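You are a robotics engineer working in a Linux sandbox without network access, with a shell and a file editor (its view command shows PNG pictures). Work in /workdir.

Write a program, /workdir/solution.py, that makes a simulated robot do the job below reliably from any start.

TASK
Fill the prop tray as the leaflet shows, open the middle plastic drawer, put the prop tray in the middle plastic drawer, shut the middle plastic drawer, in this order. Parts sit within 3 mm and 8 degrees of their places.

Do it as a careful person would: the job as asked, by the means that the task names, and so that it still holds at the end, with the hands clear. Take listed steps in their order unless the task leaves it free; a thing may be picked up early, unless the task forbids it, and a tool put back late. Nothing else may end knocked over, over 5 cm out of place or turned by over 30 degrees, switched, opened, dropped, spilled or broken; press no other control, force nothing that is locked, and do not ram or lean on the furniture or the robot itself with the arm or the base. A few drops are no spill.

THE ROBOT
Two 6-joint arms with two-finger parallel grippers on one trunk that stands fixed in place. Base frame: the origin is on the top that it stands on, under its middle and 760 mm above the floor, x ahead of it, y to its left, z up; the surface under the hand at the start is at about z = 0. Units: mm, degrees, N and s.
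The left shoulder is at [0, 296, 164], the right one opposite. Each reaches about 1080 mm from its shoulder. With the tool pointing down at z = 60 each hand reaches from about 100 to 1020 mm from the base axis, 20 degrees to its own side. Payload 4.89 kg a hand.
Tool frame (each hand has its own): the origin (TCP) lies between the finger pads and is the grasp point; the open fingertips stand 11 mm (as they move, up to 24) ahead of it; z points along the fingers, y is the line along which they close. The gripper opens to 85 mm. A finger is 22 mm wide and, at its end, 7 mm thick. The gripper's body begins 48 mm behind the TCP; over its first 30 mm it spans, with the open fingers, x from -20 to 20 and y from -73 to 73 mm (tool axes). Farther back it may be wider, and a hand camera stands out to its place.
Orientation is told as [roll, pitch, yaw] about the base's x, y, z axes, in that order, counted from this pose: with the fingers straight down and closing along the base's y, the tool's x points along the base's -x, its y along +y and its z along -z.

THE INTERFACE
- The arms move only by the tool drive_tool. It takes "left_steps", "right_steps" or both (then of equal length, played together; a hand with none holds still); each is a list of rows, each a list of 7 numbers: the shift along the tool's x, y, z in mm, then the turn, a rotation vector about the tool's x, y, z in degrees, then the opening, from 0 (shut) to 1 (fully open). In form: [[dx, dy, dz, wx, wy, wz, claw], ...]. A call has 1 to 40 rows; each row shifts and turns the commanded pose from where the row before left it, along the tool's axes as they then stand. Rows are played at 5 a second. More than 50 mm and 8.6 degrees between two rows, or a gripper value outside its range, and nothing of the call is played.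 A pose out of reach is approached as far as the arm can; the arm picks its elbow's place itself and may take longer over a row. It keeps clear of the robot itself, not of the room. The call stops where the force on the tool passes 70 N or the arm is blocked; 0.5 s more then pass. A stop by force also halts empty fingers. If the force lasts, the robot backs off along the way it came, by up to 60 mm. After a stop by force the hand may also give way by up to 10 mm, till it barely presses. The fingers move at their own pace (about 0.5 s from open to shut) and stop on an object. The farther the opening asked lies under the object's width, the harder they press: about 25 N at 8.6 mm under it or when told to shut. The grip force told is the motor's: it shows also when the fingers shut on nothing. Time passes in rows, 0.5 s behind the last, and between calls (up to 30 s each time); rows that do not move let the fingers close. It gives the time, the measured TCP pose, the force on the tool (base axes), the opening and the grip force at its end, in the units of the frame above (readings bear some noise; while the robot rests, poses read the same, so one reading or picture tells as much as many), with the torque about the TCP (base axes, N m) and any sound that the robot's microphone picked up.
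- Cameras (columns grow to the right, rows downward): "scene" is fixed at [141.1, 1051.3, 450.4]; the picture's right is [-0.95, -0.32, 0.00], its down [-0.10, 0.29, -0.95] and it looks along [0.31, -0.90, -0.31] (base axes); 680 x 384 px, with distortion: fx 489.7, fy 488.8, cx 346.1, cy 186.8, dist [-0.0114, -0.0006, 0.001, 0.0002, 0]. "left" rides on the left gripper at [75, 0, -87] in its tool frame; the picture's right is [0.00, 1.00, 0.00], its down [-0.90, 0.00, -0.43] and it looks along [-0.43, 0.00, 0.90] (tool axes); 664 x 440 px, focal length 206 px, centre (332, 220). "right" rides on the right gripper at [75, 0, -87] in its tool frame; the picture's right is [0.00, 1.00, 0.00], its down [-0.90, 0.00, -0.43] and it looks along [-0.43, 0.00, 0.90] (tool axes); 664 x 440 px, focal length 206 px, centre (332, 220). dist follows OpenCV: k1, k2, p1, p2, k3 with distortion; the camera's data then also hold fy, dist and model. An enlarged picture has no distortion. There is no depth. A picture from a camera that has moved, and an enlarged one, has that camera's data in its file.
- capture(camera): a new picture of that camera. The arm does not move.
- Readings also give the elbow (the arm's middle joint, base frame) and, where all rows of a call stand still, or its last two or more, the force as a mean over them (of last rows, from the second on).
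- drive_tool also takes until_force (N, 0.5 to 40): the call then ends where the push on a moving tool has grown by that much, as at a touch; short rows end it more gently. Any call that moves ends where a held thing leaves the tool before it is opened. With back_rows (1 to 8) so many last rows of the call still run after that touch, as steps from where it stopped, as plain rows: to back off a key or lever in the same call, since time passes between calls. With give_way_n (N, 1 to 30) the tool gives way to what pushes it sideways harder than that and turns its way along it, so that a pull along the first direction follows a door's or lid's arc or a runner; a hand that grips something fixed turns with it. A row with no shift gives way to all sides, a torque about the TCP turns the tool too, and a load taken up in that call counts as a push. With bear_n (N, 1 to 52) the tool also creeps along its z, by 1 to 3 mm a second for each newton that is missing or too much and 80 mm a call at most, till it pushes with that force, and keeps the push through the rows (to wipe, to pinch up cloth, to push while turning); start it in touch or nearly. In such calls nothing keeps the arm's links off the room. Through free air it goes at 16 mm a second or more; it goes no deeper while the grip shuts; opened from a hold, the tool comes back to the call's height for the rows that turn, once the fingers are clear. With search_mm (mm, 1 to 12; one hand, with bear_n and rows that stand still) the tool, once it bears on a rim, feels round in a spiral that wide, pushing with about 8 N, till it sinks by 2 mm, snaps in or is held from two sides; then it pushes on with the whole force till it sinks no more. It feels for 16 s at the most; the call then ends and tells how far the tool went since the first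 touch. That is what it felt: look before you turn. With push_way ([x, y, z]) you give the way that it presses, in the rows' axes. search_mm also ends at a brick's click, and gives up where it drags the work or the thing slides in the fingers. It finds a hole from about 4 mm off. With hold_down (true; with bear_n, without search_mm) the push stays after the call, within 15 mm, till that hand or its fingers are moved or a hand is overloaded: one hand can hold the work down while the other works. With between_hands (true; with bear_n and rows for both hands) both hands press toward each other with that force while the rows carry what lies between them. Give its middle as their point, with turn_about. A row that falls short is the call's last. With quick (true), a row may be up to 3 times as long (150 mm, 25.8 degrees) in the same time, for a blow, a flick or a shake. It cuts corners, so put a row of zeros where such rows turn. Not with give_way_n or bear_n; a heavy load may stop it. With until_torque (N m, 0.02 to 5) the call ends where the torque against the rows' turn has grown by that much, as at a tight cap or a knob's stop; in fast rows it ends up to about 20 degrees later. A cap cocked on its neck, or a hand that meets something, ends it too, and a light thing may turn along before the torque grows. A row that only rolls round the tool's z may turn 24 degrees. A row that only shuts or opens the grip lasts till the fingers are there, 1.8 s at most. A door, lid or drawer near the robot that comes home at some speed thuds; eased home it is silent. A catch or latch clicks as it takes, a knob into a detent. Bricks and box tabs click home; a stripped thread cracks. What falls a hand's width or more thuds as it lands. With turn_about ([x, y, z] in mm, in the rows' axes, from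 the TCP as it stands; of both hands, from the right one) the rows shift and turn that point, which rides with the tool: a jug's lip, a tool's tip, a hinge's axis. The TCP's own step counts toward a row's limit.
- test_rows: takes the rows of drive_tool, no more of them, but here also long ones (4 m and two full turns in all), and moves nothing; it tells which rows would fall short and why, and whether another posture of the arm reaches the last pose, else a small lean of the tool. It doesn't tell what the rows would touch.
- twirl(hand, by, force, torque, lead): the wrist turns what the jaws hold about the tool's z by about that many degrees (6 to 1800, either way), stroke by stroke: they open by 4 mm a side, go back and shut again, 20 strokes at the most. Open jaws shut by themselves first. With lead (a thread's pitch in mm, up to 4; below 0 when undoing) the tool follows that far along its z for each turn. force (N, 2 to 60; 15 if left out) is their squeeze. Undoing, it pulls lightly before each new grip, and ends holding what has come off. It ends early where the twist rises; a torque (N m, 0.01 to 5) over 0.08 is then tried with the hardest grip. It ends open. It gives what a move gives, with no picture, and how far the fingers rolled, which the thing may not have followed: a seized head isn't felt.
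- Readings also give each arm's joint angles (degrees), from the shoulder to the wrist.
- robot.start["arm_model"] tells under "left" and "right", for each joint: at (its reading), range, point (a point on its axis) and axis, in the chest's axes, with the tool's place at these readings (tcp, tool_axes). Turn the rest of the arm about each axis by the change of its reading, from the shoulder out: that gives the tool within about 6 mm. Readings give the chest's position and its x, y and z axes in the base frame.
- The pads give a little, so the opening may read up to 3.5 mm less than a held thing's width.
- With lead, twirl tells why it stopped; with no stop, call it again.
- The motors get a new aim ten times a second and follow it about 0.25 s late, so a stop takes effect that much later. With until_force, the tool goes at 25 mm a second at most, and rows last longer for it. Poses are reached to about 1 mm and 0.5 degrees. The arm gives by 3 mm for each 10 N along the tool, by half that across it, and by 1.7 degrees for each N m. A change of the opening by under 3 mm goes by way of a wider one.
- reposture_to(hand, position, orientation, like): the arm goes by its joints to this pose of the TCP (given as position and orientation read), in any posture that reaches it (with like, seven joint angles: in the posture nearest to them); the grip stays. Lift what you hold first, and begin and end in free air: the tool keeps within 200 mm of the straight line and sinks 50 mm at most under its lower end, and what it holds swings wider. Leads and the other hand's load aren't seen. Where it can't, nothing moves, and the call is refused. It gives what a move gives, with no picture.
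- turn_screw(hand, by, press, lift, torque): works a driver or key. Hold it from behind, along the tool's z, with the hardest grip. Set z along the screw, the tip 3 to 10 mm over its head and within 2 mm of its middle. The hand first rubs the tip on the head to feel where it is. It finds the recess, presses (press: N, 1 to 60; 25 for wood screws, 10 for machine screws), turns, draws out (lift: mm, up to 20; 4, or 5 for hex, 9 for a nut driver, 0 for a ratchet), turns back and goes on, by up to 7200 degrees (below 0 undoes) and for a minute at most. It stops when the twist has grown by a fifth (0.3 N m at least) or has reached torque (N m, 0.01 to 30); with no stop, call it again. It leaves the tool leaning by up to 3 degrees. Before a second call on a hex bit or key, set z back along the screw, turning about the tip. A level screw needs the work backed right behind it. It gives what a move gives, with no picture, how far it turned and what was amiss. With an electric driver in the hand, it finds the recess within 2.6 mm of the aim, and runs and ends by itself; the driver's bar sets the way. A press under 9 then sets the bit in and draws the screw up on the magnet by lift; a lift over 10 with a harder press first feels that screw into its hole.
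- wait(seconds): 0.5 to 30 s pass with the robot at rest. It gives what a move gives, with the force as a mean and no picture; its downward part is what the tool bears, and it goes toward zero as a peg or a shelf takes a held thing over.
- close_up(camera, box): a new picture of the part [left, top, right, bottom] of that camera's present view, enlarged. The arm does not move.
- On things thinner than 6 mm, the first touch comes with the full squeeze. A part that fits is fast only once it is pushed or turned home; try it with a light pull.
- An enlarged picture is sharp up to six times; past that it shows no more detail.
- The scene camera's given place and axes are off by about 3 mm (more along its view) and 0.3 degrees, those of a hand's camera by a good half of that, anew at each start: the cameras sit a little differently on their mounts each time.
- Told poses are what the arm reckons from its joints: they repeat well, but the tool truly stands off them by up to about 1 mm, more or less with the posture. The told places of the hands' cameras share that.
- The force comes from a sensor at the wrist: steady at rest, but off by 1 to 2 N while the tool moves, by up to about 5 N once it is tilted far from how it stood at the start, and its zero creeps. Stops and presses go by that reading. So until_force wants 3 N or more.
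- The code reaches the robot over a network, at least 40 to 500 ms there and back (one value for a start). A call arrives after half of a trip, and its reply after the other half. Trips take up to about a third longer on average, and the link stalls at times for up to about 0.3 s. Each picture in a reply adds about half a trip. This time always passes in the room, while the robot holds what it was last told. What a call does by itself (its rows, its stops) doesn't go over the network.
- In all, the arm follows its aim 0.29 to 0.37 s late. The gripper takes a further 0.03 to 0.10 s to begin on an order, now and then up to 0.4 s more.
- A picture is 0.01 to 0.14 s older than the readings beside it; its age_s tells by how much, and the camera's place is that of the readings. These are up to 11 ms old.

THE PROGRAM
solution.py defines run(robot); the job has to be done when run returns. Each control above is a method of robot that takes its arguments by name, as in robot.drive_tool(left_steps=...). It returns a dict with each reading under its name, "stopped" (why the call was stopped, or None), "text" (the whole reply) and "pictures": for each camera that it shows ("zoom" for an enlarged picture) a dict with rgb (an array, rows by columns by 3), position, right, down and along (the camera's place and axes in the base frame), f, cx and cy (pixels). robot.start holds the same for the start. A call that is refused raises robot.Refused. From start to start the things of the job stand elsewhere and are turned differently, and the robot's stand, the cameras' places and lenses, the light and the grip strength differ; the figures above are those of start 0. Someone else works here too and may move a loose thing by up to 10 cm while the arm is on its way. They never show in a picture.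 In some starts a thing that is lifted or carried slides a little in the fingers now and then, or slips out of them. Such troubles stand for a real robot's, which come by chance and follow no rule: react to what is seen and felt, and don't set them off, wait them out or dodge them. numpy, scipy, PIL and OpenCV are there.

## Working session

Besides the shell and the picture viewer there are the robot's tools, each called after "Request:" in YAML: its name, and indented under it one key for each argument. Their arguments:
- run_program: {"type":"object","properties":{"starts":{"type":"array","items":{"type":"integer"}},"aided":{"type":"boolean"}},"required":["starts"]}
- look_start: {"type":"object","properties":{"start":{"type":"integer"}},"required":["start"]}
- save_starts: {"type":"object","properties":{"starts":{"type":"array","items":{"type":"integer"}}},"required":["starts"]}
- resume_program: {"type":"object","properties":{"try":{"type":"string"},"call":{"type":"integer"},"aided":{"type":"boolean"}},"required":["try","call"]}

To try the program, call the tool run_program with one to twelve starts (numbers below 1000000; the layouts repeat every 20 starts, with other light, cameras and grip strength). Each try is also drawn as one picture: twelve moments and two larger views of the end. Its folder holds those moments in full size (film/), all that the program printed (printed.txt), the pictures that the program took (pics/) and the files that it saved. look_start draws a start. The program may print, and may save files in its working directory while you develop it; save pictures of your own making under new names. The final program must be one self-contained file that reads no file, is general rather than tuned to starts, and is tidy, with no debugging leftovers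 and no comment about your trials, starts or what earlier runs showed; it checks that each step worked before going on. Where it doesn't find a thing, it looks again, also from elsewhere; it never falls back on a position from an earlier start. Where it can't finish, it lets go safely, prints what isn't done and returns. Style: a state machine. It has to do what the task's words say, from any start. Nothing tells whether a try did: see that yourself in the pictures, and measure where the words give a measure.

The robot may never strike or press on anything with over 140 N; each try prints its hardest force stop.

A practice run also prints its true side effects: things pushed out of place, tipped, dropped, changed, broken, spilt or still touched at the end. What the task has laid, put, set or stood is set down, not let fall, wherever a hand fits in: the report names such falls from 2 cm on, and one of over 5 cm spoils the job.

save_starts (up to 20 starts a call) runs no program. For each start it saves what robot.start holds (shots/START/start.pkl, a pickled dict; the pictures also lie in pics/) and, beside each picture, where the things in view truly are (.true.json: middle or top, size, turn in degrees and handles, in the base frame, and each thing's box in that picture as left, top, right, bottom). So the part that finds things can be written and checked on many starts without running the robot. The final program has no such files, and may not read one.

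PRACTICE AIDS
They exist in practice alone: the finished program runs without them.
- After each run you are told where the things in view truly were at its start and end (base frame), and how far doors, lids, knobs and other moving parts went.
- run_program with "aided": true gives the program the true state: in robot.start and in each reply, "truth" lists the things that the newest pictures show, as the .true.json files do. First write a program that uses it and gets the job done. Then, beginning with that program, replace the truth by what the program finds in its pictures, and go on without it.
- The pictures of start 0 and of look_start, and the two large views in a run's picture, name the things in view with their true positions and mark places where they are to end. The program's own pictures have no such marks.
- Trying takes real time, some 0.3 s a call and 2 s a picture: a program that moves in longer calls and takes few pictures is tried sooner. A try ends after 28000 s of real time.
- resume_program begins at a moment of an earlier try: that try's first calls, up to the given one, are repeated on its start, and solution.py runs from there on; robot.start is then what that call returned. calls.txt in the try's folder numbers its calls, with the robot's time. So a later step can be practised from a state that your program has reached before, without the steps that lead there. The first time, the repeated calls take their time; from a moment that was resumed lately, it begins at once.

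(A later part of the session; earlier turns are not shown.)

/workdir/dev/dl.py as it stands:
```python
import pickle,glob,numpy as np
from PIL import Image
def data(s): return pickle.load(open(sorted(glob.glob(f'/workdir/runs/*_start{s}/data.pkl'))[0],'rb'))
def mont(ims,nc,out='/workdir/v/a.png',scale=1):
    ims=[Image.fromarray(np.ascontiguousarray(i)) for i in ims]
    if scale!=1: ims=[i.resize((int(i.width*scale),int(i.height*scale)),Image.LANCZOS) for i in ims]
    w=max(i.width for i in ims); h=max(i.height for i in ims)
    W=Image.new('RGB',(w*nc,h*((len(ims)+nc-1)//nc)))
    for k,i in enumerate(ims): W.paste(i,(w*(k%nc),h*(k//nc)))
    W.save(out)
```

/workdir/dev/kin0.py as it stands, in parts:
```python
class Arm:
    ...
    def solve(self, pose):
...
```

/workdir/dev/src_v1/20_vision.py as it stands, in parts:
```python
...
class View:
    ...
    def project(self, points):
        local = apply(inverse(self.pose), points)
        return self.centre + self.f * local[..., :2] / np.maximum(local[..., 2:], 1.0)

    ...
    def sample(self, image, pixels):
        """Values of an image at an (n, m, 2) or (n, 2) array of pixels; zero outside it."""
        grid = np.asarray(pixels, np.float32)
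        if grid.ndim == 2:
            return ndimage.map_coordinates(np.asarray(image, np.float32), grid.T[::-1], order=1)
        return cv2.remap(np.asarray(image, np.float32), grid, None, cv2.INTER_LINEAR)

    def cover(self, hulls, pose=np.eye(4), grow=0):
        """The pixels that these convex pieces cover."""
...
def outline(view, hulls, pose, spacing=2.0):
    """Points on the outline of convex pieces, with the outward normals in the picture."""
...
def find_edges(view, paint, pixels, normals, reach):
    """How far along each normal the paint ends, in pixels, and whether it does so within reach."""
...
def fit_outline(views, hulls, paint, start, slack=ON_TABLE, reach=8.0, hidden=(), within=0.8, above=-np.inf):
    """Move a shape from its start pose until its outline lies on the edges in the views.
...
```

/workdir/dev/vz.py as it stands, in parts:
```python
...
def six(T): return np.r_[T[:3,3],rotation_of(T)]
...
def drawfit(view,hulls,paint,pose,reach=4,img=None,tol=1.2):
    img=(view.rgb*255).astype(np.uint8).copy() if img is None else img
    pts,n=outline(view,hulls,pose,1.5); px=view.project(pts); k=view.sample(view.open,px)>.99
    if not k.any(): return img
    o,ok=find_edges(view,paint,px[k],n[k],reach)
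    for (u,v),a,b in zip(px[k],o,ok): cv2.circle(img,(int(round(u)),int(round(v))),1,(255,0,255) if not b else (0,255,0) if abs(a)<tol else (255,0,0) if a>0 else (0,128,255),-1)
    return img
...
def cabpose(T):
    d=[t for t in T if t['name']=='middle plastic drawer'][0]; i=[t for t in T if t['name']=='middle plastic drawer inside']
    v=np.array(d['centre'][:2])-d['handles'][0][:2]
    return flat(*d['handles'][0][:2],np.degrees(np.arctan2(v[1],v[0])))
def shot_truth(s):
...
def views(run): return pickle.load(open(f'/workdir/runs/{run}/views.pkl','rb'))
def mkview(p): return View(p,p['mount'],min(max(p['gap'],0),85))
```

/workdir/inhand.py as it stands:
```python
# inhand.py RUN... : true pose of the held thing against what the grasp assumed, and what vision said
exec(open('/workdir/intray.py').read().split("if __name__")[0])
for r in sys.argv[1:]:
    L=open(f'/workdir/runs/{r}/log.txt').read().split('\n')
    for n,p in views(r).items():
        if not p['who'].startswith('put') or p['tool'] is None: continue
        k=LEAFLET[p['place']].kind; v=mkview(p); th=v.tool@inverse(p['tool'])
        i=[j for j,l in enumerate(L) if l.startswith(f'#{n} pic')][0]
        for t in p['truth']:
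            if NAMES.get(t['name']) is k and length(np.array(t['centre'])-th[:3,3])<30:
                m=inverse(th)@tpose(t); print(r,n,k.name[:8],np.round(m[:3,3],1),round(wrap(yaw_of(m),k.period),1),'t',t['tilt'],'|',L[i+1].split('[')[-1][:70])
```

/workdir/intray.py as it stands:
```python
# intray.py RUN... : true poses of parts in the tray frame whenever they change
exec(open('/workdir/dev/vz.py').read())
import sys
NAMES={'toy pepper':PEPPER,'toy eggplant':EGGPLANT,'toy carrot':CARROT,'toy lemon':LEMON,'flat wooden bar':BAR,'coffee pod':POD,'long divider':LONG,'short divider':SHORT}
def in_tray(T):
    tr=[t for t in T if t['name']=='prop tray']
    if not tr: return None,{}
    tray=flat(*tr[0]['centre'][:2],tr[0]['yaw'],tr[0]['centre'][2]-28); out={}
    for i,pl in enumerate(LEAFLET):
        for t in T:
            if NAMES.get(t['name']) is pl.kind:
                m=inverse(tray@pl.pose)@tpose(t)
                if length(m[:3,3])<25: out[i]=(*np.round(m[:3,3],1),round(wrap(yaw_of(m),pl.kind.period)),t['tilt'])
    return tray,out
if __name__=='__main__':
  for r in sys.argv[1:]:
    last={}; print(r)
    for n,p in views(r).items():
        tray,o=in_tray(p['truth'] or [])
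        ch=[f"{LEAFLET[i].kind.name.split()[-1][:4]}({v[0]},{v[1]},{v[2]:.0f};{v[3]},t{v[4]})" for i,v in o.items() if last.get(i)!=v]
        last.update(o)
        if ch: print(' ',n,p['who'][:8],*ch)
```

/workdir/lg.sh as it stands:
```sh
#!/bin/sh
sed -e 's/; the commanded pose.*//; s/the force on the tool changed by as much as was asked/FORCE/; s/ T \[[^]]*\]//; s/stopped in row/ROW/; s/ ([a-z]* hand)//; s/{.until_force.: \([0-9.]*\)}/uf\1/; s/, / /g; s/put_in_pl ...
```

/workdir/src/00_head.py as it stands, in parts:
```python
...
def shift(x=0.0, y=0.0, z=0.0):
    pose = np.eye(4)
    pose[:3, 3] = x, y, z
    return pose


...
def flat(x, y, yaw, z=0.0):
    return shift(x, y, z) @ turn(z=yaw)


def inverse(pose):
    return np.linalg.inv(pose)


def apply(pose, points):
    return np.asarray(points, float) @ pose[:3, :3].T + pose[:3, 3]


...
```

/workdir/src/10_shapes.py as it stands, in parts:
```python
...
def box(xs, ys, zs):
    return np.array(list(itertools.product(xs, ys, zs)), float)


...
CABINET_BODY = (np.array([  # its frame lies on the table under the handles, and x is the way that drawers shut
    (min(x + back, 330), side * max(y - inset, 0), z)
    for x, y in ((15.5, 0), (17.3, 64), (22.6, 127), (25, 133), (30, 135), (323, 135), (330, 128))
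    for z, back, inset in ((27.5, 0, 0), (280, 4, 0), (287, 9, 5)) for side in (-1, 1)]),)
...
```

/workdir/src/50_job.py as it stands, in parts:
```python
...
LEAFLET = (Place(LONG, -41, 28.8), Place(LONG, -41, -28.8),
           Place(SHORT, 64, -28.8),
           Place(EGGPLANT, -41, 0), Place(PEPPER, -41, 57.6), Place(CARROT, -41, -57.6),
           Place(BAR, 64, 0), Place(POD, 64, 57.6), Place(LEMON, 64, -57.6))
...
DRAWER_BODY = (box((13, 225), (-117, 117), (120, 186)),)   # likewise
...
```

Request:
run_program:
  starts: [3,5,6,7]
  aided: true

```text
start 3: the program ran to its end; ended at 688 s after 355 calls; force stops 0; side effects: none; picture: runs/012_start3/film.png
truly, at the start (base frame, mm): prop tray middle [290.0, -40.0, 28.0], turned -172.0 degrees; long divider middle [476.0, 4.0, 22.0], turned -92.0 degrees; long divider middle [521.0, 3.0, 22.0], turned -92.0 degrees; short divider middle [566.0, 1.0, 22.0], turned -92.0 degrees; toy carrot middle [287.0, -344.0, 20.0], turned -53.0 degrees; toy eggplant middle [254.0, -237.0, 16.0], turned -161.0 degrees; toy pepper middle [346.0, -478.0, 22.0], turned 112.0 degrees; toy lemon middle [485.0, -510.0, 25.0], turned 107.0 degrees; flat wooden bar middle [390.0, -192.0, 8.0], turned 115.0 degrees; coffee pod middle [609.0, -222.0, 22.0], turned 42.0 degrees; toy carrot middle [443.0, 194.0, 20.0], turned 25.0 degrees; toy eggplant middle [312.0, 186.0, 16.0], turned -134.0 degrees; toy lemon middle [385.0, 394.0, 25.0], turned -149.0 degrees; coffee pod middle [436.0, 283.0, 22.0], turned 87.0 degrees; middle plastic drawer middle [765.0, -529.0, 136.0], slid to 0.0 (shut 0.0, open 210.0); middle plastic drawer inside top [725.0, -503.0, 122.0], turned -123.0 degrees
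truly, at the end (base frame, mm): prop tray middle [726.0, -506.0, 150.0], turned -123.0 degrees; long divider middle [725.0, -456.0, 136.0], turned -123.0 degrees; long divider middle [772.0, -487.0, 136.0], turned -123.0 degrees; short divider middle [667.0, -544.0, 136.0], turned -123.0 degrees; toy carrot middle [287.0, -344.0, 20.0], turned -53.0 degrees; toy eggplant middle [254.0, -237.0, 16.0], turned -161.0 degrees; toy pepper middle [798.0, -503.0, 149.0], turned -123.0 degrees; toy lemon middle [485.0, -510.0, 25.0], turned 107.0 degrees; flat wooden bar middle [691.0, -558.0, 134.0], turned -123.0 degrees; coffee pod middle [609.0, -222.0, 22.0], turned 42.0 degrees; toy carrot middle [700.0, -440.0, 146.0], turned -124.0 degrees; toy eggplant middle [748.0, -471.0, 142.0], turned -121.0 degrees; toy lemon middle [644.0, -528.0, 152.0], turned -123.0 degrees; coffee pod middle [741.0, -591.0, 149.0], turned -13.0 degrees; middle plastic drawer middle [766.0, -530.0, 136.0], slid to 0.0 (shut 0.0, open 210.0); middle plastic drawer inside top [726.0, -504.0, 122.0], turned -123.0 degrees
truly, parts that move: middle plastic drawer slides from 0 (shut) to 210 (open) mm: 0 at the start, 0 to 203.5 on the way, 0 at the end
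ADJUST: carrot [ 3.7  0.8 -2.9]
ADJUST: eggplant [-0.3  3.   2.7]
ADJUST: eggplant [ 0.4 -2.4  3.2]
ADJUST: wooden bar [-2.7 -0.4  0.3]
ADJUST: eggplant [-1.5 -1.3  2.5]
ADJUST: wooden bar [-2.7 -0.6  0.6]
ADJUST: wooden bar [-2.4 -0.8  0.5]
ADJUST: carrot [-1.2  2.8 -1.4]

start 5: the program ran to its end; ended at 635 s after 317 calls; force stops 0; side effects: none; picture: runs/012_start5/film.png
truly, at the start (base frame, mm): prop tray middle [277.0, -7.0, 28.0], turned -132.0 degrees; long divider middle [458.0, 51.0, 22.0], turned -86.0 degrees; long divider middle [503.0, 54.0, 22.0], turned -86.0 degrees; short divider middle [548.0, 57.0, 22.0], turned -86.0 degrees; toy carrot middle [319.0, -376.0, 20.0], turned -4.0 degrees; toy eggplant middle [253.0, -190.0, 16.0], turned -16.0 degrees; toy pepper middle [584.0, -317.0, 22.0], turned -93.0 degrees; toy lemon middle [444.0, -429.0, 25.0], turned -179.0 degrees; flat wooden bar middle [581.0, -182.0, 8.0], turned -86.0 degrees; coffee pod middle [372.0, -261.0, 22.0], turned 126.0 degrees; toy carrot middle [361.0, 299.0, 20.0], turned 104.0 degrees; toy eggplant middle [468.0, 225.0, 16.0], turned 57.0 degrees; toy lemon middle [400.0, 493.0, 25.0], turned -75.0 degrees; coffee pod middle [248.0, 382.0, 22.0], turned -36.0 degrees; middle plastic drawer middle [748.0, -438.0, 136.0], slid to 0.0 (shut 0.0, open 210.0); top plastic drawer middle [748.0, -438.0, 216.0], slid to 0.0 (shut 0.0, open 210.0)
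truly, at the end (base frame, mm): prop tray middle [283.0, -15.0, 28.0], turned -132.0 degrees; long divider middle [289.0, 34.0, 14.0], turned -132.0 degrees; long divider middle [332.0, -3.0, 14.0], turned -132.0 degrees; short divider middle [220.0, -43.0, 14.0], turned -132.0 degrees; toy carrot middle [269.0, 55.0, 24.0], turned -131.0 degrees; toy eggplant middle [311.0, 16.0, 20.0], turned -133.0 degrees; toy pepper middle [354.0, -23.0, 26.0], turned -131.0 degrees; toy lemon middle [198.0, -25.0, 29.0], turned -132.0 degrees; flat wooden bar middle [243.0, -62.0, 12.0], turned -132.0 degrees; coffee pod middle [285.0, -101.0, 26.0], turned 67.0 degrees; toy carrot middle [361.0, 299.0, 20.0], turned 104.0 degrees; toy eggplant middle [468.0, 225.0, 16.0], turned 57.0 degrees; toy lemon middle [400.0, 493.0, 25.0], turned -75.0 degrees; coffee pod middle [248.0, 382.0, 22.0], turned -36.0 degrees; middle plastic drawer middle [590.0, -308.0, 136.0], slid to 203.4 (shut 0.0, open 210.0); middle plastic drawer inside top [553.0, -278.0, 122.0], turned -129.0 degrees
truly, parts that move: middle plastic drawer slides from 0 (shut) to 210 (open) mm: 0 at the start, 0 to 203.4 on the way, 203.4 at the end; top plastic drawer slides from 0 (shut) to 210 (open) mm: 0 at the start, 0 to 0.1 on the way, 0.1 at the end
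ADJUST: carrot [-0.6 -5.6 -5.8]
ADJUST: wooden bar [-2.6  0.6 -0.3]
ADJUST: wooden bar [-2.5  2.  -0.2]
ADJUST: stopped in row 6 (left hand): the force on the tool changed by as much as was asked; the commanded pose now lies on the row's line, as far along as the tool got
ADJUST: wooden bar [-2.5  1.7 -0.3]
ADJUST: stopped in row 6 (right hand): the force on the tool changed by as much as was asked; the commanded pose now lies on the row's line, as far along as the tool got
STOW: the drawer is not open

start 6: the program ran to its end; ended at 739 s after 364 calls; force stops 0; side effects: none; picture: runs/012_start6/film.png
truly, at the start (base frame, mm): prop tray middle [251.0, 74.0, 28.0], turned -57.0 degrees; long divider middle [454.0, 66.0, 22.0], turned -75.0 degrees; long divider middle [498.0, 77.0, 22.0], turned -75.0 degrees; short divider middle [541.0, 89.0, 22.0], turned -75.0 degrees; toy carrot middle [248.0, -282.0, 20.0], turned 98.0 degrees; toy eggplant middle [353.0, -167.0, 16.0], turned -57.0 degrees; toy pepper middle [579.0, -305.0, 22.0], turned -106.0 degrees; toy lemon middle [375.0, -400.0, 25.0], turned 46.0 degrees; flat wooden bar middle [643.0, -147.0, 8.0], turned -76.0 degrees; coffee pod middle [575.0, -134.0, 22.0], turned -2.0 degrees; toy carrot middle [241.0, 316.0, 20.0], turned -75.0 degrees; toy eggplant middle [448.0, 324.0, 16.0], turned -94.0 degrees; toy lemon middle [329.0, 294.0, 25.0], turned -102.0 degrees; coffee pod middle [303.0, 447.0, 22.0], turned 101.0 degrees; middle plastic drawer middle [807.0, -458.0, 136.0], slid to 0.0 (shut 0.0, open 210.0); middle plastic drawer inside top [788.0, -414.0, 122.0], turned -157.0 degrees
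truly, at the end (base frame, mm): prop tray middle [783.0, -404.0, 150.0], turned -157.0 degrees; long divider middle [809.0, -362.0, 136.0], turned -157.0 degrees; long divider middle [832.0, -415.0, 136.0], turned -157.0 degrees; short divider middle [713.0, -403.0, 136.0], turned -157.0 degrees; toy carrot middle [802.0, -338.0, 145.0], turned -145.0 degrees; toy eggplant middle [353.0, -167.0, 16.0], turned -57.0 degrees; toy pepper middle [844.0, -442.0, 149.0], turned -156.0 degrees; toy lemon middle [375.0, -400.0, 25.0], turned 46.0 degrees; flat wooden bar middle [725.0, -428.0, 134.0], turned -157.0 degrees; coffee pod middle [746.0, -482.0, 149.0], turned -151.0 degrees; toy carrot middle [241.0, 316.0, 20.0], turned -75.0 degrees; toy eggplant middle [825.0, -398.0, 142.0], turned -157.0 degrees; toy lemon middle [702.0, -378.0, 152.0], turned -157.0 degrees; coffee pod middle [303.0, 447.0, 22.0], turned 101.0 degrees; middle plastic drawer middle [801.0, -447.0, 136.0], slid to 7.4 (shut 0.0, open 210.0); middle plastic drawer inside top [782.0, -402.0, 122.0], turned -157.0 degrees
truly, parts that move: middle plastic drawer slides from 0 (shut) to 210 (open) mm: 0 at the start, 0 to 210 on the way, 7.4 at the end
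PICK: the fingers did not close on the carrot
ADJUST: pepper [ 1.7 -1.2  2. ]
ADJUST: carrot [ 2.7  1.4 -4.1]
ADJUST: carrot [-1.3  2.2 -4.4]
ADJUST: carrot [ 0.5  2.8 -3.9]
ADJUST: lemon [1.1 2.6 0.2]
OPEN: the fingers did not close on the drawer's handle alone

start 7: the program ran to its end; ended at 728 s after 366 calls; force stops 0; side effects: none; picture: runs/012_start7/film.png
truly, at the start (base frame, mm): prop tray middle [313.0, 56.0, 28.0], turned 16.0 degrees; long divider middle [480.0, 65.0, 22.0], turned -90.0 degrees; long divider middle [525.0, 65.0, 22.0], turned -90.0 degrees; short divider middle [570.0, 65.0, 22.0], turned -90.0 degrees; toy carrot middle [330.0, -389.0, 20.0], turned -48.0 degrees; toy eggplant middle [249.0, -205.0, 16.0], turned 171.0 degrees; toy pepper middle [603.0, -158.0, 22.0], turned 144.0 degrees; toy lemon middle [321.0, -528.0, 25.0], turned 107.0 degrees; flat wooden bar middle [658.0, 125.0, 8.0], turned 45.0 degrees; coffee pod middle [497.0, -488.0, 22.0], turned 30.0 degrees; toy carrot middle [413.0, 462.0, 20.0], turned -176.0 degrees; toy eggplant middle [305.0, 203.0, 16.0], turned 1.0 degrees; toy lemon middle [297.0, 401.0, 25.0], turned -75.0 degrees; coffee pod middle [483.0, 391.0, 22.0], turned -165.0 degrees; middle plastic drawer middle [810.0, -465.0, 136.0], slid to 0.0 (shut 0.0, open 210.0); middle plastic drawer inside top [792.0, -421.0, 122.0], turned -157.0 degrees
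truly, at the end (base frame, mm): prop tray middle [793.0, -423.0, 150.0], turned 23.0 degrees; long divider middle [767.0, -466.0, 136.0], turned -157.0 degrees; long divider middle [744.0, -413.0, 136.0], turned -157.0 degrees; short divider middle [863.0, -424.0, 136.0], turned -157.0 degrees; toy carrot middle [778.0, -492.0, 146.0], turned 23.0 degrees; toy eggplant middle [249.0, -205.0, 16.0], turned 171.0 degrees; toy pepper middle [732.0, -386.0, 149.0], turned 23.0 degrees; toy lemon middle [321.0, -528.0, 25.0], turned 107.0 degrees; flat wooden bar middle [852.0, -395.0, 134.0], turned 24.0 degrees; coffee pod middle [497.0, -488.0, 22.0], turned 30.0 degrees; toy carrot middle [413.0, 462.0, 20.0], turned -176.0 degrees; toy eggplant middle [756.0, -439.0, 142.0], turned 24.0 degrees; toy lemon middle [874.0, -448.0, 152.0], turned -157.0 degrees; coffee pod middle [828.0, -345.0, 149.0], turned 127.0 degrees; middle plastic drawer middle [811.0, -466.0, 136.0], slid to 0.0 (shut 0.0, open 210.0); marker cap middle [453.0, -313.0, 10.0], turned -124.0 degrees
truly, parts that move: middle plastic drawer slides from 0 (shut) to 210 (open) mm: 0 at the start, 0 to 202.4 on the way, 0 at the end
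ADJUST: carrot [ 2.7  2.3 -3.5]
ADJUST: carrot [-0.3 -0.7 -5.8]
ADJUST: carrot [-0.4  2.4 -3.2]
ADJUST: wooden bar [0.  2.1 0.6]
ADJUST: stopped in row 6 (right hand): the force on the tool changed by as much as was asked; the commanded pose now lies on the row's line, as far along as the tool got
ADJUST: wooden bar [0.1 2.2 0.8]
ADJUST: stopped in row 6 (right hand): the force on the tool changed by as much as was asked; the commanded pose now lies on the row's line, as far along as the tool got
ADJUST: wooden bar [-0.2  2.4  0.6]
ADJUST: lemon [-0.   2.7  0.3]
```

```bash
cd /workdir && cat > cmp.py <<'E'
# cmp.py RUN... : measured ('sits') against true in-tray offsets, when either changes
exec(open('/workdir/intray.py').read().split("if __name__")[0])
import re
for r in sys.argv[1:]:
    L=open(f'/workdir/runs/{r}/log.txt').read().split('\n'); last={}; print(r)
    for n,p in views(r).items():
        tray,o=in_tray(p['truth'] or []); i=[j for j,l in enumerate(L) if l.startswith(f'#{n} pic')][0]; S={}
        for l in L[i+1:]:
            if not l.startswith('   '): break
            m=re.match(r'   sits (.*) \[(.*)\]',l)
            if m: S[m[1]]=[float(x) for x in m[2].split()]
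        out=[]
        for k,v in o.items():
            if k<3 or abs(v[2])>8: continue
            if k in last and np.hypot(v[0]-last[k][0],v[1]-last[k][1])<1.5 and abs(v[3]-last[k][3])<2: continue
            last[k]=v; s=S.get(LEAFLET[k].kind.name)
            out.append(f"{LEAFLET[k].kind.name.split()[-1][:4]}({v[0]},{v[1]};{v[3]},t{v[4]})"+(f"~({s[0]:.1f},{s[1]:.1f};{s[2]:.0f})" if s else ''))
        if out: print(' ',n,p['who'][:4],p['hand'][0],*out)
E
python3 cmp.py 012_start{3,5,6,7}; python3 inhand.py 012_start{3,5,6,7} | grep "carrot\|wooden"
```

```text
012_start3
  108 insp r eggp(-0.1,2.0;2,t0)~(-0.4,1.7;2)
  127 insp r pepp(-0.2,0.9;0,t0)~(0.6,0.6;1)
  147 insp l carr(2.7,-0.2;0,t0)~(3.7,0.8;-3)
  160 insp l carr(-1.3,0.3;0,t0)~(-0.5,0.8;-3)
  179 insp l eggp(0.2,4.0;2,t8)~(-0.3,3.0;3) bar(-1.6,-0.6;0,t0)~(-2.8,-0.6;0)
  192 insp l eggp(0.6,-1.1;2,t8)~(0.4,-2.4;3)
  205 insp l eggp(-1.4,-0.8;1,t15)~(-1.1,-1.3;2)
  258 insp l carr(-2.1,2.1;-1,t7)~(-1.2,2.8;-1)
  271 insp l carr(-0.3,0.8;-1,t7)~(0.4,1.0;-2)
  290 insp l pod(-1.3,0.2;0,t0)~(-0.7,0.6;0)
  309 insp l lemo(-1.4,0.3;0,t0)~(-0.4,1.1;0)
  335 stow r eggp(0.5,-0.1;2,t15) lemo(-0.1,1.4;0,t0)
012_start5
  108 insp r eggp(-0.7,1.5;-1,t0)~(-0.8,0.6;-1)
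  144 insp r pepp(0.2,1.2;1,t0)~(1.3,0.4;2)
  164 insp r pepp(-0.2,-0.3;2,t0)~(1.0,-0.5;2) carr(-0.8,-6.0;-1,t7)~(-0.6,-5.6;-6)
  177 insp r carr(-0.6,-0.4;2,t15)~(-0.1,1.1;-5)
  197 insp l eggp(-1.4,0.1;0,t0)~(-1.4,-0.1;-1) bar(-2.4,1.4;0,t0)~(-2.6,0.6;-0)
  218 reco l eggp(-0.0,0.7;-1,t0)
  279 insp r pod(-1.4,1.4;0,t0)~(-0.3,1.1;0)
  298 insp r lemo(0.3,1.1;0,t0)~(0.7,1.4;0)
012_start6
  109 insp l eggp(-0.3,0.6;0,t0)~(0.1,0.7;-1)
  129 insp r pepp(0.6,-0.4;1,t0)~(1.5,-0.8;2)
  164 insp r pepp(-1.6,-0.1;2,t0)~(-0.5,-0.1;3)
  183 insp r carr(1.5,-1.4;9,t58)~(2.7,1.4;-4)
  196 insp r carr(-3.0,-0.9;10,t66)~(-1.3,2.1;-4)
  241 insp r bar(-1.3,1.0;0,t0)~(-1.6,0.1;0)
  260 insp r pod(-0.6,1.4;0,t0)~(-0.4,0.4;0)
  279 insp r lemo(1.0,3.5;0,t0)~(1.1,2.6;0)
  292 insp r lemo(0.2,0.4;0,t0)~(-0.1,-0.2;0)
  343 stow r bar(-1.2,-0.6;0,t0) lemo(-0.1,-4.3;0,t7)
  363 shut r eggp(-0.0,10.9;0,t37) pepp(-0.3,1.2;1,t0) carr(-2.3,4.3;12,t51) pod(0.5,-0.3;0,t0) lemo(0.4,2.0;0,t8)
012_start7
  108 insp r eggp(0.2,-1.5;1,t8)~(0.3,-1.5;-0)
  127 insp r pepp(-0.5,0.1;0,t0)~(0.2,-0.1;1)
  146 insp r carr(2.0,0.8;0,t0)~(2.7,2.3;-3)
  159 insp r carr(-1.2,0.6;0,t0)~(-0.4,1.4;-4)
  178 insp r eggp(-0.2,0.7;1,t0)~(0.3,0.1;0) carr(-1.0,-2.6;0,t7)~(-0.3,-0.7;-6) bar(-0.2,2.6;1,t0)~(0.0,2.2;1)
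  191 insp r carr(-2.2,0.8;0,t0)~(-0.4,2.5;-3)
  205 insp r carr(-0.2,0.3;0,t0)~(0.9,1.4;-3)
  234 reco r bar(0.8,1.2;0,t0)
  288 insp l pod(-0.6,0.2;0,t0)~(-0.2,0.8;0)
  307 insp l lemo(-0.9,2.0;0,t0)~(-0.0,2.7;0)
  320 insp l lemo(-0.5,-0.2;-1,t0)~(0.3,-0.3;1)
  346 stow r lemo(-0.1,3.3;0,t7)
  354 stow r bar(1.3,2.7;1,t0)
012_start3 137 carrot [ 1.3 -0.1 -0.6] -0.5 t 0 |  0.87 -0.43  0.17  0.99  0.71]
012_start3 139 carrot [ 1.8  0.4 -0.4] 0.0 t 0 | -1.44 -0.31  1.41 -0.   -1.16 -0.11  0.74  0.66]
012_start3 169 wooden b [-0.4 -0.1 -1.1] 0.1 t 0 | -2.05  0.65  0.09  0.99  0.51]
012_start3 171 wooden b [-0.1 -0.1 -0.1] -0.4 t 0 |  0.04  0.39 -1.19  0.    0.37 -0.51  0.89  0.42]
012_start5 153 carrot [-1.1  0.3 -0.5] -2.5 t 2 |  0.21 -0.24  0.01  1.    0.7 ]
012_start5 155 carrot [-1.   0.5 -0.9] -1.9 t 2 | -0.92 -0.08 -0.7   0.1  -0.82 -1.51  0.63  0.82]
012_start5 187 wooden b [0.1 0.  0.1] -0.3 t 1 | -0.37 -0.52  0.17  1.    0.51]
012_start5 189 wooden b [ 0.6 -0.1 -0.7] -0.3 t 0 |  0.51 -0.09 -1.45 -0.   -0.16  0.03  0.92  0.44]
012_start6 173 carrot [-0.3 -1.4 -2.1] 10.6 t 61 | 0.08 0.03 0.04 1.   0.71]
012_start6 175 carrot [-0.7 -2.  -1.5] 10.6 t 61 | -1.94  1.34  1.28  0.02 -0.79 -0.57  0.78  0.67]
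012_start6 231 wooden b [1.3 0.1 0.4] 0.1 t 1 |  0.46 -1.07  0.01  1.    0.51]
012_start6 233 wooden b [ 1.6 -0.  -0. ] 0.2 t 0 |  0.96  0.29 -1.5  -0.   -0.35 -0.13  0.93  0.52]
012_start7 136 carrot [ 1.2 -0.   0.1] -0.5 t 2 |  0.09 -0.   -0.02  1.    0.71]
012_start7 138 carrot [ 1.3 -0.5  0.3] -0.5 t 1 | -1.43  0.16  2.01  0.01 -1.32 -0.56  0.8   0.65]
012_start7 168 wooden b [ 0.2 -0.1 -0.2] 0.5 t 1 |  0.09 -0.21  0.03  1.    0.48]
012_start7 170 wooden b [ 1.1 -0.2 -0.1] 0.5 t 0 |  1.11  0.13 -1.92  0.    0.22  0.31  1.    0.45]
```

```bash
cd /workdir; grep -h "   cabinet\|   drawer" runs/012_start*/log.txt | tr '\n' ';' ; cat > dev/t24.py <<'E'
exec(open('/workdir/dev/vz.py').read())
ims=[]
for s in (3,5,6):
    P=views(f'012_start{s}'); c=cabpose(shot_truth(s))
    N=[n for n in P if 'locate_cabinet' in P[n]['who']]
    for n in N[:2]:
        v=mkview(P[n]); f=fit_outline([v],CABINET_BODY,'white',c,reach=10); nx=[m for m in P if m>n][0]
        print(s,n,six(inverse(c)@f.pose),f.support,six(inverse(c)@P[nx]['cabinet']))
        ims.append(drawfit(v,CABINET_BODY,'white',c,reach=8))
    n=[n for n in P if P[n]['who']=='stow'][0]; v=mkview(P[n]); ims.append(drawfit(v,DRAWER_BODY,'pale',c@shift(-203.5),reach=8))
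mont(ims,3)
E
python3 dev/t24.py
```

```text
   cabinet [-5.01 -2.14  1.27  0.56];   cabinet [-3.21 -2.08  1.45  0.47];   drawer [ 8.17  0.09 -0.39  0.52];   cabinet [ 0.97 -3.96  0.65  0.55];   cabinet [-4.75  1.86  1.38  0.43];   cabinet [-4.36 -0.49  2.2   0.43];   drawer [ 0.68 -2.17 -2.05  0.3 ];   cabinet [-1.61 -3.84  0.98  0.49];   cabinet [-1.29 -3.79  1.03  0.49];   cabinet [ 1.14 -0.93 -0.37  0.32];   drawer [-9.75  3.04 -0.88  0.51];   cabinet [-7.62  0.57 -0.57  0.54];   cabinet [-1.47 -0.46  0.36  0.46];   cabinet [-1.16 -0.73  0.44  0.48];   drawer [ 7.91  0.71 -0.07  0.5 ];   cabinet [ 0.9  -2.95  0.44  0.48];3 15 [-2.15  4.32  0.    0.    0.   -0.43] 0.5894039735099338 [ 0.84  0.25  0.    0.    0.   -1.1 ]
3 312 [-1.78  4.31  0.    0.    0.   -0.52] 0.5880398671096345 [-2.42 -1.77  0.    0.    0.    0.34]
5 15 [-1.21  4.73  0.    0.    0.   -0.32] 0.45544554455445546 [ 2.73  5.55  0.    0.    0.   -2.62]
5 300 [-1.53  5.03  0.    0.    0.   -0.41] 0.46357615894039733 [-1.65  5.26  0.    0.    0.   -0.42]
6 15 [-3.66 -4.42  0.    0.    0.    1.21] 0.5604026845637584 [-2.33  1.51  0.    0.    0.    0.04]
6 294 [-3.6  -4.04  0.    0.    0.    1.22] 0.5824915824915825 [-3.62 -2.28  0.    0.    0.    1.07]
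```

View /workdir/v/a.png

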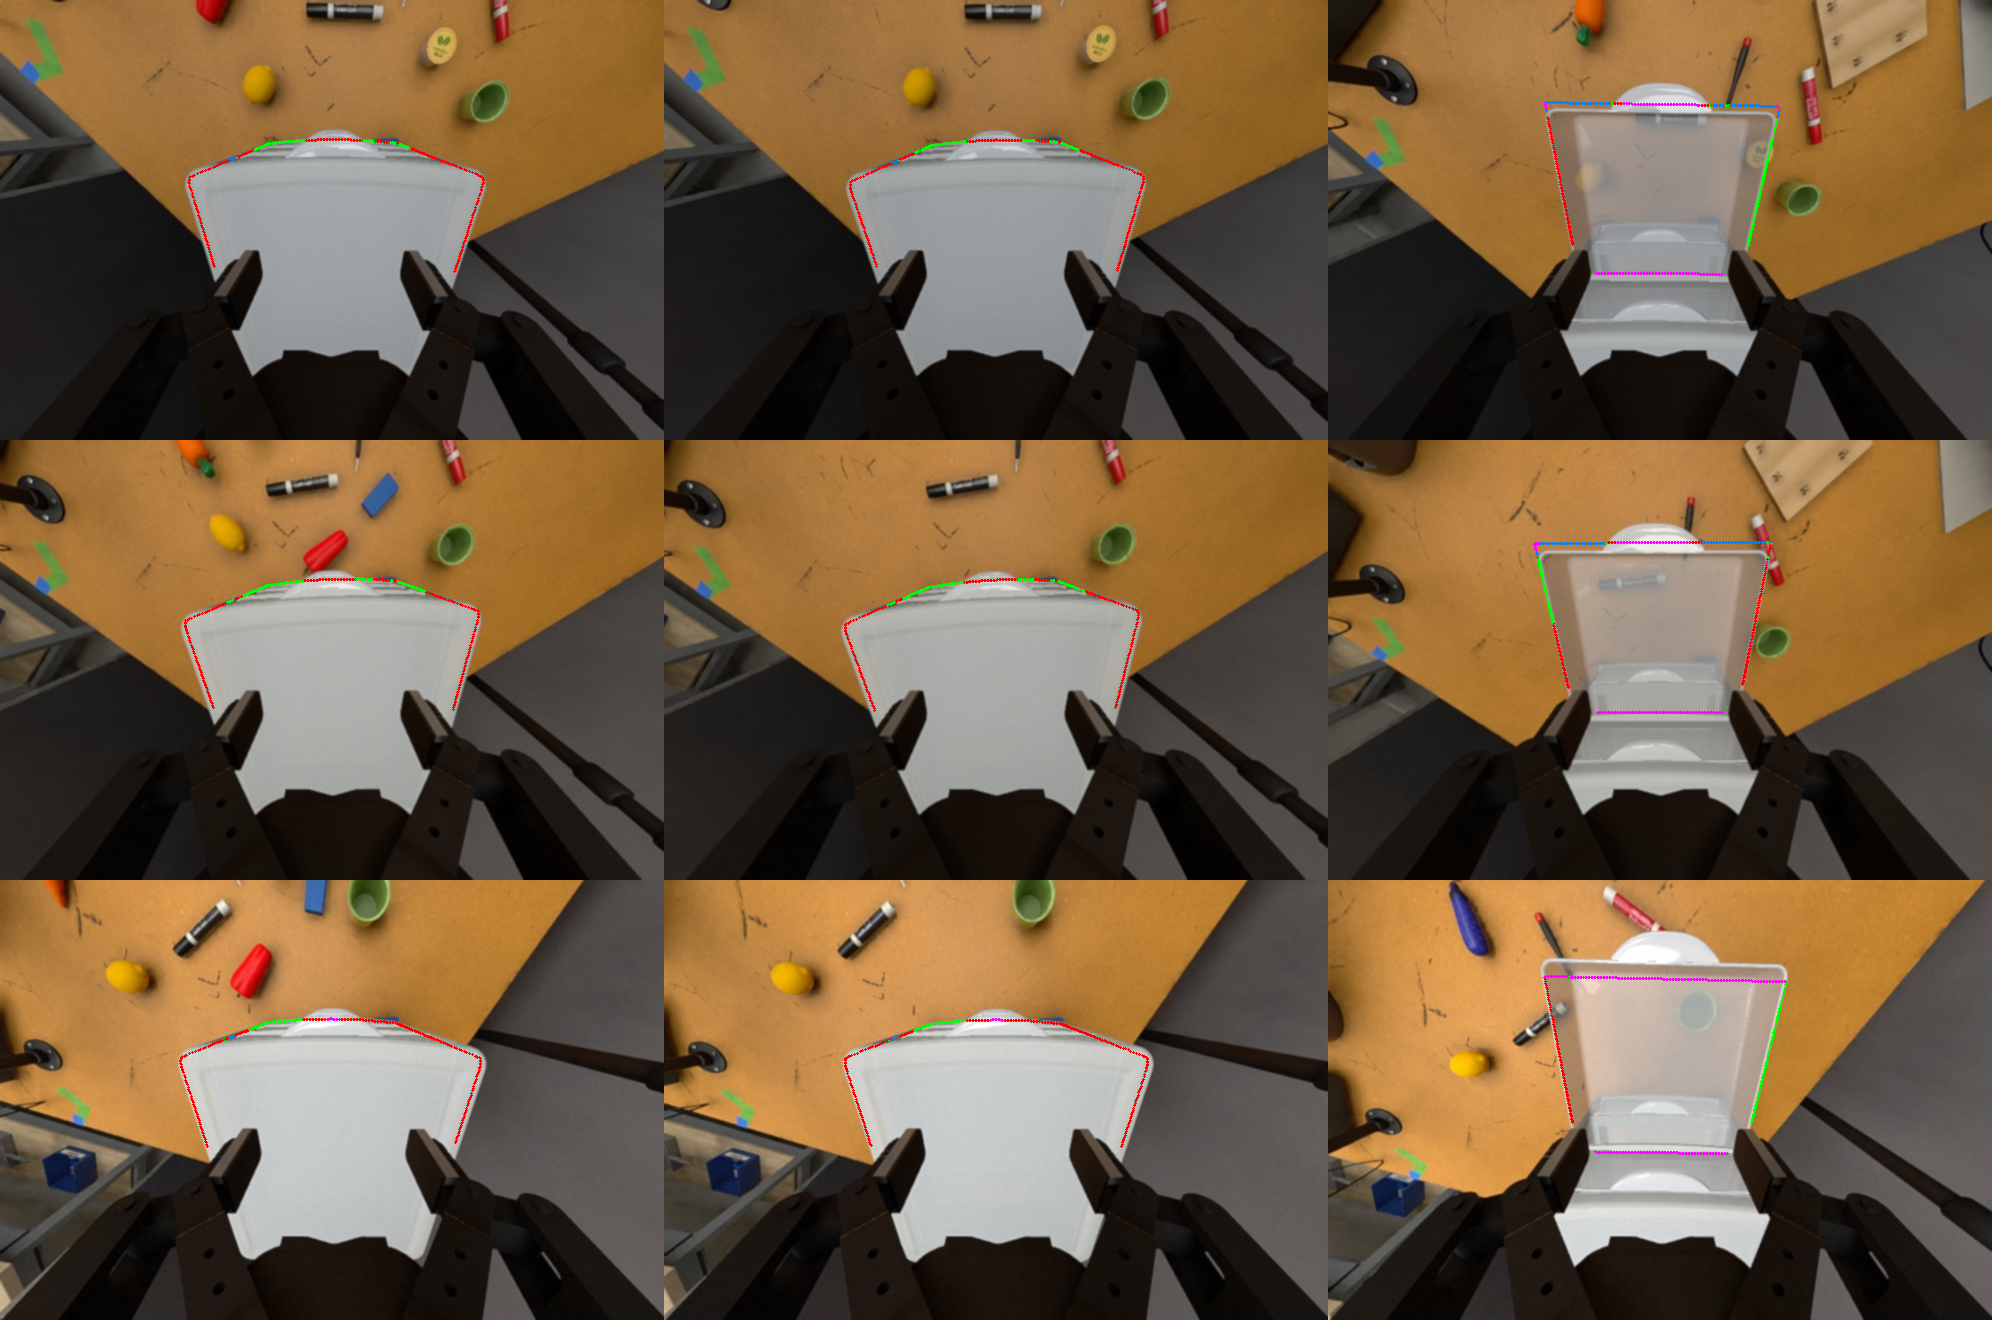

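```bash
cd /workdir && cat > dev/opt.py <<'E'
exec(open('/workdir/intray.py').read().split("if __name__")[0])
def optimise(make,p0,sig,obs,paint,reaches=(8,5,3,2,2),above=-1e9,verbose=True):
    # obs: (view,pose,hidden); support-function linearisation
    p=np.array(p0,float); sig=np.array(sig,float)*np.ones(len(p))
    for reach in reaches:
        H=make(p); Hd=[make(p+0.2*np.eye(len(p))[i]) for i in range(len(p))]; A=[];b=[];W=[]
        for v,pose,hid in obs:
            pts,n=outline(v,H,pose); px=v.project(pts); mask=v.open&~v.cover(hid,grow=2)
            k=(np.minimum(v.sample(mask,px-4*n),v.sample(mask,px+4*n))>.99)&(apply(inverse(pose),pts)[:,2]>above)
            if k.sum()<5: continue
            pts,n,px=pts[k],n[k],px[k]; g=apply(inverse(v.pose),pts)[:,2]/v.f
            o,ok=find_edges(v,paint,px,n,max(reach/np.median(g),2.5))
            S=np.array([(v.project(apply(pose,h))@n.T).max(0)-(px*n).sum(1) for h in H]); own=np.abs(S).argmin(0)
            J=np.zeros((len(px),len(p)))
            for j,h in enumerate(H):
                m=own==j
                if not m.any(): continue
                P=v.project(apply(pose,h)); idx=cv2.convexHull(P.astype(np.float32),returnPoints=False).ravel(); a=P[idx]; c=np.roll(a,-1,0)
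                t=np.clip(((px[m][:,None]-a)*(c-a)).sum(2)/(((c-a)**2).sum(1)+1e-9),0,1); d=np.linalg.norm(a+t[...,None]*(c-a)-px[m][:,None],axis=2); e=d.argmin(1); tt=t[np.arange(m.sum()),e][:,None]
                for i in range(len(p)):
                    D=(v.project(apply(pose,Hd[i][j]))-P)[idx]/0.2
                    J[m,i]=((D[e]*(1-tt)+np.roll(D,-1,0)[e]*tt)*n[m]).sum(1)
            A.append(J*g[:,None]); b.append(o*g); W.append(ok/(1+(o*g/np.maximum(reach/2,.7*g))**2)**2/(0.3+g*g))
        A,b,W=np.vstack(A),np.hstack(b),np.hstack(W)*0.05
        p=p+np.linalg.solve((A.T*W)@A+np.diag(1/sig**2),(A.T*W)@b-(p-p0)/sig**2)
    if verbose: print('rms',np.sqrt((W*b*b).sum()/W.sum()).round(2),'n',len(obs),np.round(p,1).tolist())
    return p
E
cat > dev/t25.py <<'E'
exec(open('/workdir/dev/opt.py').read())
obs=[];dr=[]
for r in ['008_start%d'%s for s in (0,1,10,13)]+['012_start%d'%s for s in (3,5,6,7)]:
    s=int(r.split('start')[1]); P=views(r); c=cabpose(shot_truth(s))
    obs+=[(mkview(p),c,()) for n,p in P.items() if n<18 and p['f']<210 and p['hand']=='right']
    st=[p for p in P.values() if p['who']=='stow']
    if st:
        d=[t for t in st[0]['truth'] if t['name']=='middle plastic drawer']; dr.append((mkview(st[0]),cabpose(d),[apply(c,box((-25,330),(-135,135),(0,287)))])); print(six(inverse(c)@cabpose(d)),d[0]['now'])
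def lip(xf,w,z,zt,xb=21):
    a=np.radians(np.linspace(-90,90,19)); 
    return np.array([(xb-(xb-xf-i)*np.cos(t)**1.0,(w-i)*np.sin(t),zz) for t in a for i,zz in ((0,z),(3,zt))])
def make(p):
    xf,xc,w,xb,r,z0,z1,z2,ins,wb,xfb,lx,lw=p
    pts=[]
    for z,i,ww,dx in ((z0,0,wb,xfb),(z1,0,w,0),(z2,ins,w,0)):
        plan=[(xf+i+dx,0),(xf+i+dx+(xc-xf)/4,(ww-r)/2),(xc+i+dx,ww-r),(xc+dx+.3*r+.7*i,ww-.3*r-.7*i),(xc+r+dx,ww-i),(xb-r,ww-i),(xb-i,ww-r)]
        pts+=[(x,s*y,z) for x,y in plan for s in (-1,1)]
    return (np.array(pts),*[lip(lx,lw,z-7,z+3) for z in (102,183,264)])
p=optimise(make,[15.5,22.6,137,330,9,27.5,280,287,5,135,0,-17,55],[3,3,5,5,3,3,3,1,2,3,3,3,5],obs,'white')
def maked(p):
    xf,w,r,z,lx,lw=p
    return (np.array([(x,s*y,z) for x,y in ((xf,w-r),(xf+.3*r,w-.3*r),(xf+r,w),(260,w)) for s in (-1,1)]),lip(lx,lw,z-10,z))
q=optimise(maked,[20,118,10,184,-17,55],[3,3,3,.5,3,5],dr,'pale')
ims=[drawfit(v,make(p),'white',c) for v,c,_ in obs[-2:]]+[drawfit(v,maked(q),'pale',c) for v,c,_ in dr[-1:]]
mont(ims,3)
E
python3 dev/t25.py
```

```text
[-214.61    0.58    0.      0.      0.      0.  ] 210.0
[-212.83    2.85    0.      0.      0.     -0.55] 210.0
[-204.47   -1.93    0.      0.      0.      0.28] 203.5
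[-203.83    1.2     0.      0.      0.     -0.21] 203.4
[-222.96   -2.19    0.      0.      0.     -0.31] 210.0
[-204.56   -3.58    0.      0.      0.      0.62] 202.4
rms 0.66 n 20 [16.2, 21.8, 137.0, 328.9, 12.4, 28.5, 281.7, 287.7, 3.2, 133.8, -1.6, -16.2, 53.4]
rms 0.53 n 6 [17.9, 119.7, 11.3, 184.0, -14.8, 51.8]
```

View /workdir/v/a.png

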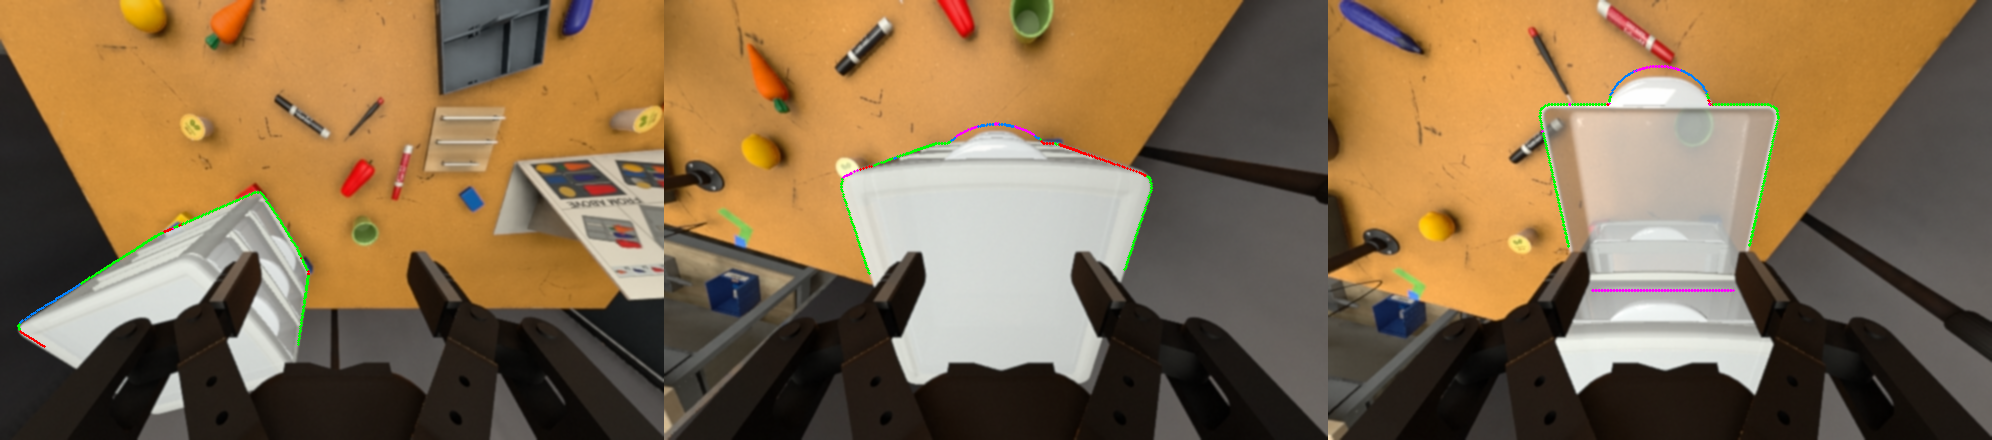

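```bash
cd /workdir && sed -i 's/135,0,-17,55\]/135,0,-4,55]/; s/184,-17,55\]/184,-4,55]/' dev/t25.py && cat >> dev/t25.py <<'E'
for v,c,_ in obs:
    if v.pose[2,3]<475:
        f=fit_outline([v],make(p),'white',c@flat(6,-8,2),reach=25); print(six(inverse(c)@f.pose),f.support)
for v,c,h in dr:
        f=fit_outline([v],maked(q),'pale',c@flat(6,-5,2),reach=15,hidden=h); print('dr',six(inverse(c)@f.pose),f.support)
E
python3 dev/t25.py | tail -12; for s in 3 6 7; do ./lg.sh 012_start$s 170 | grep "slide_drawer/\(grip\|glide\|feel\)" | sed 's/_drawer\/slide_drawer//' | grep -v "gap 3[78].*grip"; done | cut -c1-130
```

```text
rms 0.66 n 20 [16.1, 21.8, 137.0, 328.9, 12.5, 28.6, 281.8, 287.7, 3.2, 133.8, -1.7, -4.4, 54.0]
rms 0.53 n 6 [17.9, 119.7, 11.3, 184.1, -6.6, 52.8]
[-0.17 -0.51  0.    0.    0.   -0.03] 0.865814696485623
[ 1.35 -0.58  0.    0.    0.    0.1 ] 0.8782051282051282
[-1.28  0.81  0.    0.    0.    0.36] 0.8935483870967742
[-1.45 -0.72  0.    0.    0.    0.53] 0.8717948717948718
dr [ 0.35 -0.22  0.    0.    0.    0.05] 0.9893238434163701
dr [-0.68 -0.85  0.    0.    0.    0.01] 0.9328621908127208
dr [ 0.49  0.86  0.    0.    0.   -0.3 ] 0.9887218045112782
dr [ 1.6  -0.45  0.    0.    0.    0.02] 0.9584905660377359
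dr [-0.45  1.12  0.    0.    0.    0.13] 0.893687707641196
dr [-0.29  0.53  0.    0.    0.   -0.06] 0.9816176470588235
#316 568.2 open/feel_to l n8 uf5.0 [603.0 -426.4 193.0] [70.3 0.1 -122.4] F [-3.2 -1.7 -0.4] gap 37.7 0.0 
#317 570.5 open/grip l n2  [603.0 -426.2 192.0] [70.1 0.1 -122.4] F [-2.6 -2.3 -1.3] gap 7.1 45.1 
#318 576.1 open/glide l n24 uf15 [516.4 -371.4 192.2] [70.4 0.1 -122.3] F [-2.5 -2.4 -0.6] gap 7.1 44.7 
#319 581.8 open/glide l n24 uf15 [429.3 -316.4 191.4] [70.1 0.1 -122.3] F [-2.5 -2.9 -0.5] gap 7.1 45.0 
#320 584.0 open/grip l n2  [429.2 -316.3 191.2] [70.1 0.1 -122.3] F [-3.1 -1.4 -0.2] gap 38.4 0.1 
#346 656.3 shut/feel_to l n9 uf5.0 [429.1 -316.9 191.0] [70.1 0.0 -122.5] F [-3.4 -2.0 -0.1] gap 38.4 0.2 
#347 657.7 shut/grip l n2  [429.1 -316.8 190.7] [70.0 0.0 -122.5] F [-3.2 -2.0 0.1] gap 7.1 44.7 
#348 664.2 shut/glide l n24 uf15 [517.0 -372.6 191.0] [70.1 0.0 -122.6] F [-3.1 -2.1 -1.0] gap 7.1 44.8 
#349 669.8 shut/glide l n24 uf15 [603.6 -427.0 192.6] [69.8 0.1 -122.5] F [-5.6 -1.9 -6.3] gap 7.1 45.2  heard:thud
#350 672.6 shut/grip l n2  [603.1 -426.9 191.5] [69.9 0.1 -122.4] F [-3.5 -2.2 -0.1] gap 38.4 0.0 
#299 548.4 open/feel_to l n8 uf5.0 [728.7 -281.4 193.8] [69.9 0.0 -155.8] F [-1.9 -4.1 0.6] gap 38.0 0.1 
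#300 550.9 open/grip l n2  [728.7 -281.6 193.3] [69.8 0.0 -155.7] F [-1.2 -4.7 1.2] gap 6.0 33.5 
#324 608.5 open/feel_to l n9 uf5.0 [729.0 -282.6 193.1] [69.9 -0.1 -156.1] F [-1.9 -5.3 1.1] gap 38.0 0.0 
#325 610.8 open/grip l n2  [728.8 -282.5 192.5] [70.8 0.1 -156.1] F [-1.5 -4.7 0.7] gap 13.1 33.9 
#326 617.3 open/glide l n24 uf15 [687.3 -189.0 194.5] [70.0 0.0 -155.9] F [-1.9 -4.0 -1.4] gap 13.6 34.3 
#327 622.8 open/glide l n24 uf15 [645.5 -95.7 191.0] [69.6 -0.1 -156.5] F [0.0 -8.1 -2.5] gap 14.0 33.7 
#328 624.2 open/grip l n2  [644.9 -94.9 191.3] [69.6 -0.1 -156.0] F [-1.3 -5.1 0.9] gap 38.0 0.1 
#354 702.7 shut/feel_to l n8 uf5.0 [644.7 -95.0 191.6] [69.9 0.2 -156.0] F [-1.4 -4.0 1.1] gap 38.0 0.1 
#355 704.9 shut/grip l n2  [645.2 -94.2 191.7] [70.7 0.2 -156.1] F [-1.4 -4.4 0.5] gap 12.9 33.7 
#356 710.5 shut/glide l n24 uf15 [687.4 -190.7 190.8] [70.7 0.2 -156.2] F [-2.2 -4.2 0.5] gap 12.9 34.0 
#357 716.1 shut/glide l n24 uf15 [729.2 -284.8 192.0] [69.0 0.0 -156.2] F [-3.6 -2.5 -3.0] gap 13.1 34.1 
#358 718.4 shut/grip l n2  [730.3 -285.4 190.3] [68.8 0.0 -156.1] F [-1.1 -5.0 1.6] gap 37.5 0.0 
#327 604.6 open/feel_to l n8 uf5.0 [732.1 -288.0 192.8] [70.1 3.3 -147.2] F [0.6 0.5 0.9] gap 37.8 0.0 
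#328 607.0 open/grip l n2  [732.2 -288.3 193.0] [70.2 3.3 -147.2] F [0.8 -0.6 1.6] gap 7.7 33.3 
#329 612.6 open/glide l n24 uf15 [691.9 -194.0 192.6] [70.3 3.3 -147.2] F [1.6 -0.4 1.5] gap 7.7 33.6 
#330 618.2 open/glide l n24 uf15 [649.8 -101.6 191.5] [70.4 3.3 -147.0] F [1.1 -1.5 0.2] gap 7.7 33.7 
#331 620.6 open/grip l n2  [649.8 -101.5 191.0] [70.5 3.7 -147.0] F [0.9 -0.2 1.4] gap 38.1 0.1 
#357 697.2 shut/feel_to l n8 uf5.0 [649.6 -101.9 191.2] [70.0 3.5 -147.4] F [0.6 0.5 1.2] gap 38.1 0.1 
#358 698.8 shut/grip l n2  [649.6 -101.9 191.1] [70.0 3.2 -147.4] F [0.2 0.9 1.3] gap 7.7 33.4 
#359 704.4 shut/glide l n24 uf15 [691.0 -195.9 191.1] [70.2 3.2 -147.2] F [0.5 0.7 1.2] gap 7.7 33.5 
#360 710.0 shut/glide l n24 uf15 [732.3 -290.2 192.4] [70.1 3.3 -147.1] F [-0.9 1.6 -3.0] gap 7.7 33.8  heard:thud
#361 711.9 shut/grip l n2  [732.1 -289.8 192.2] [70.1 3.1 -147.1] F [-0.1 0.1 1.5] gap 38.1 0.0 
```

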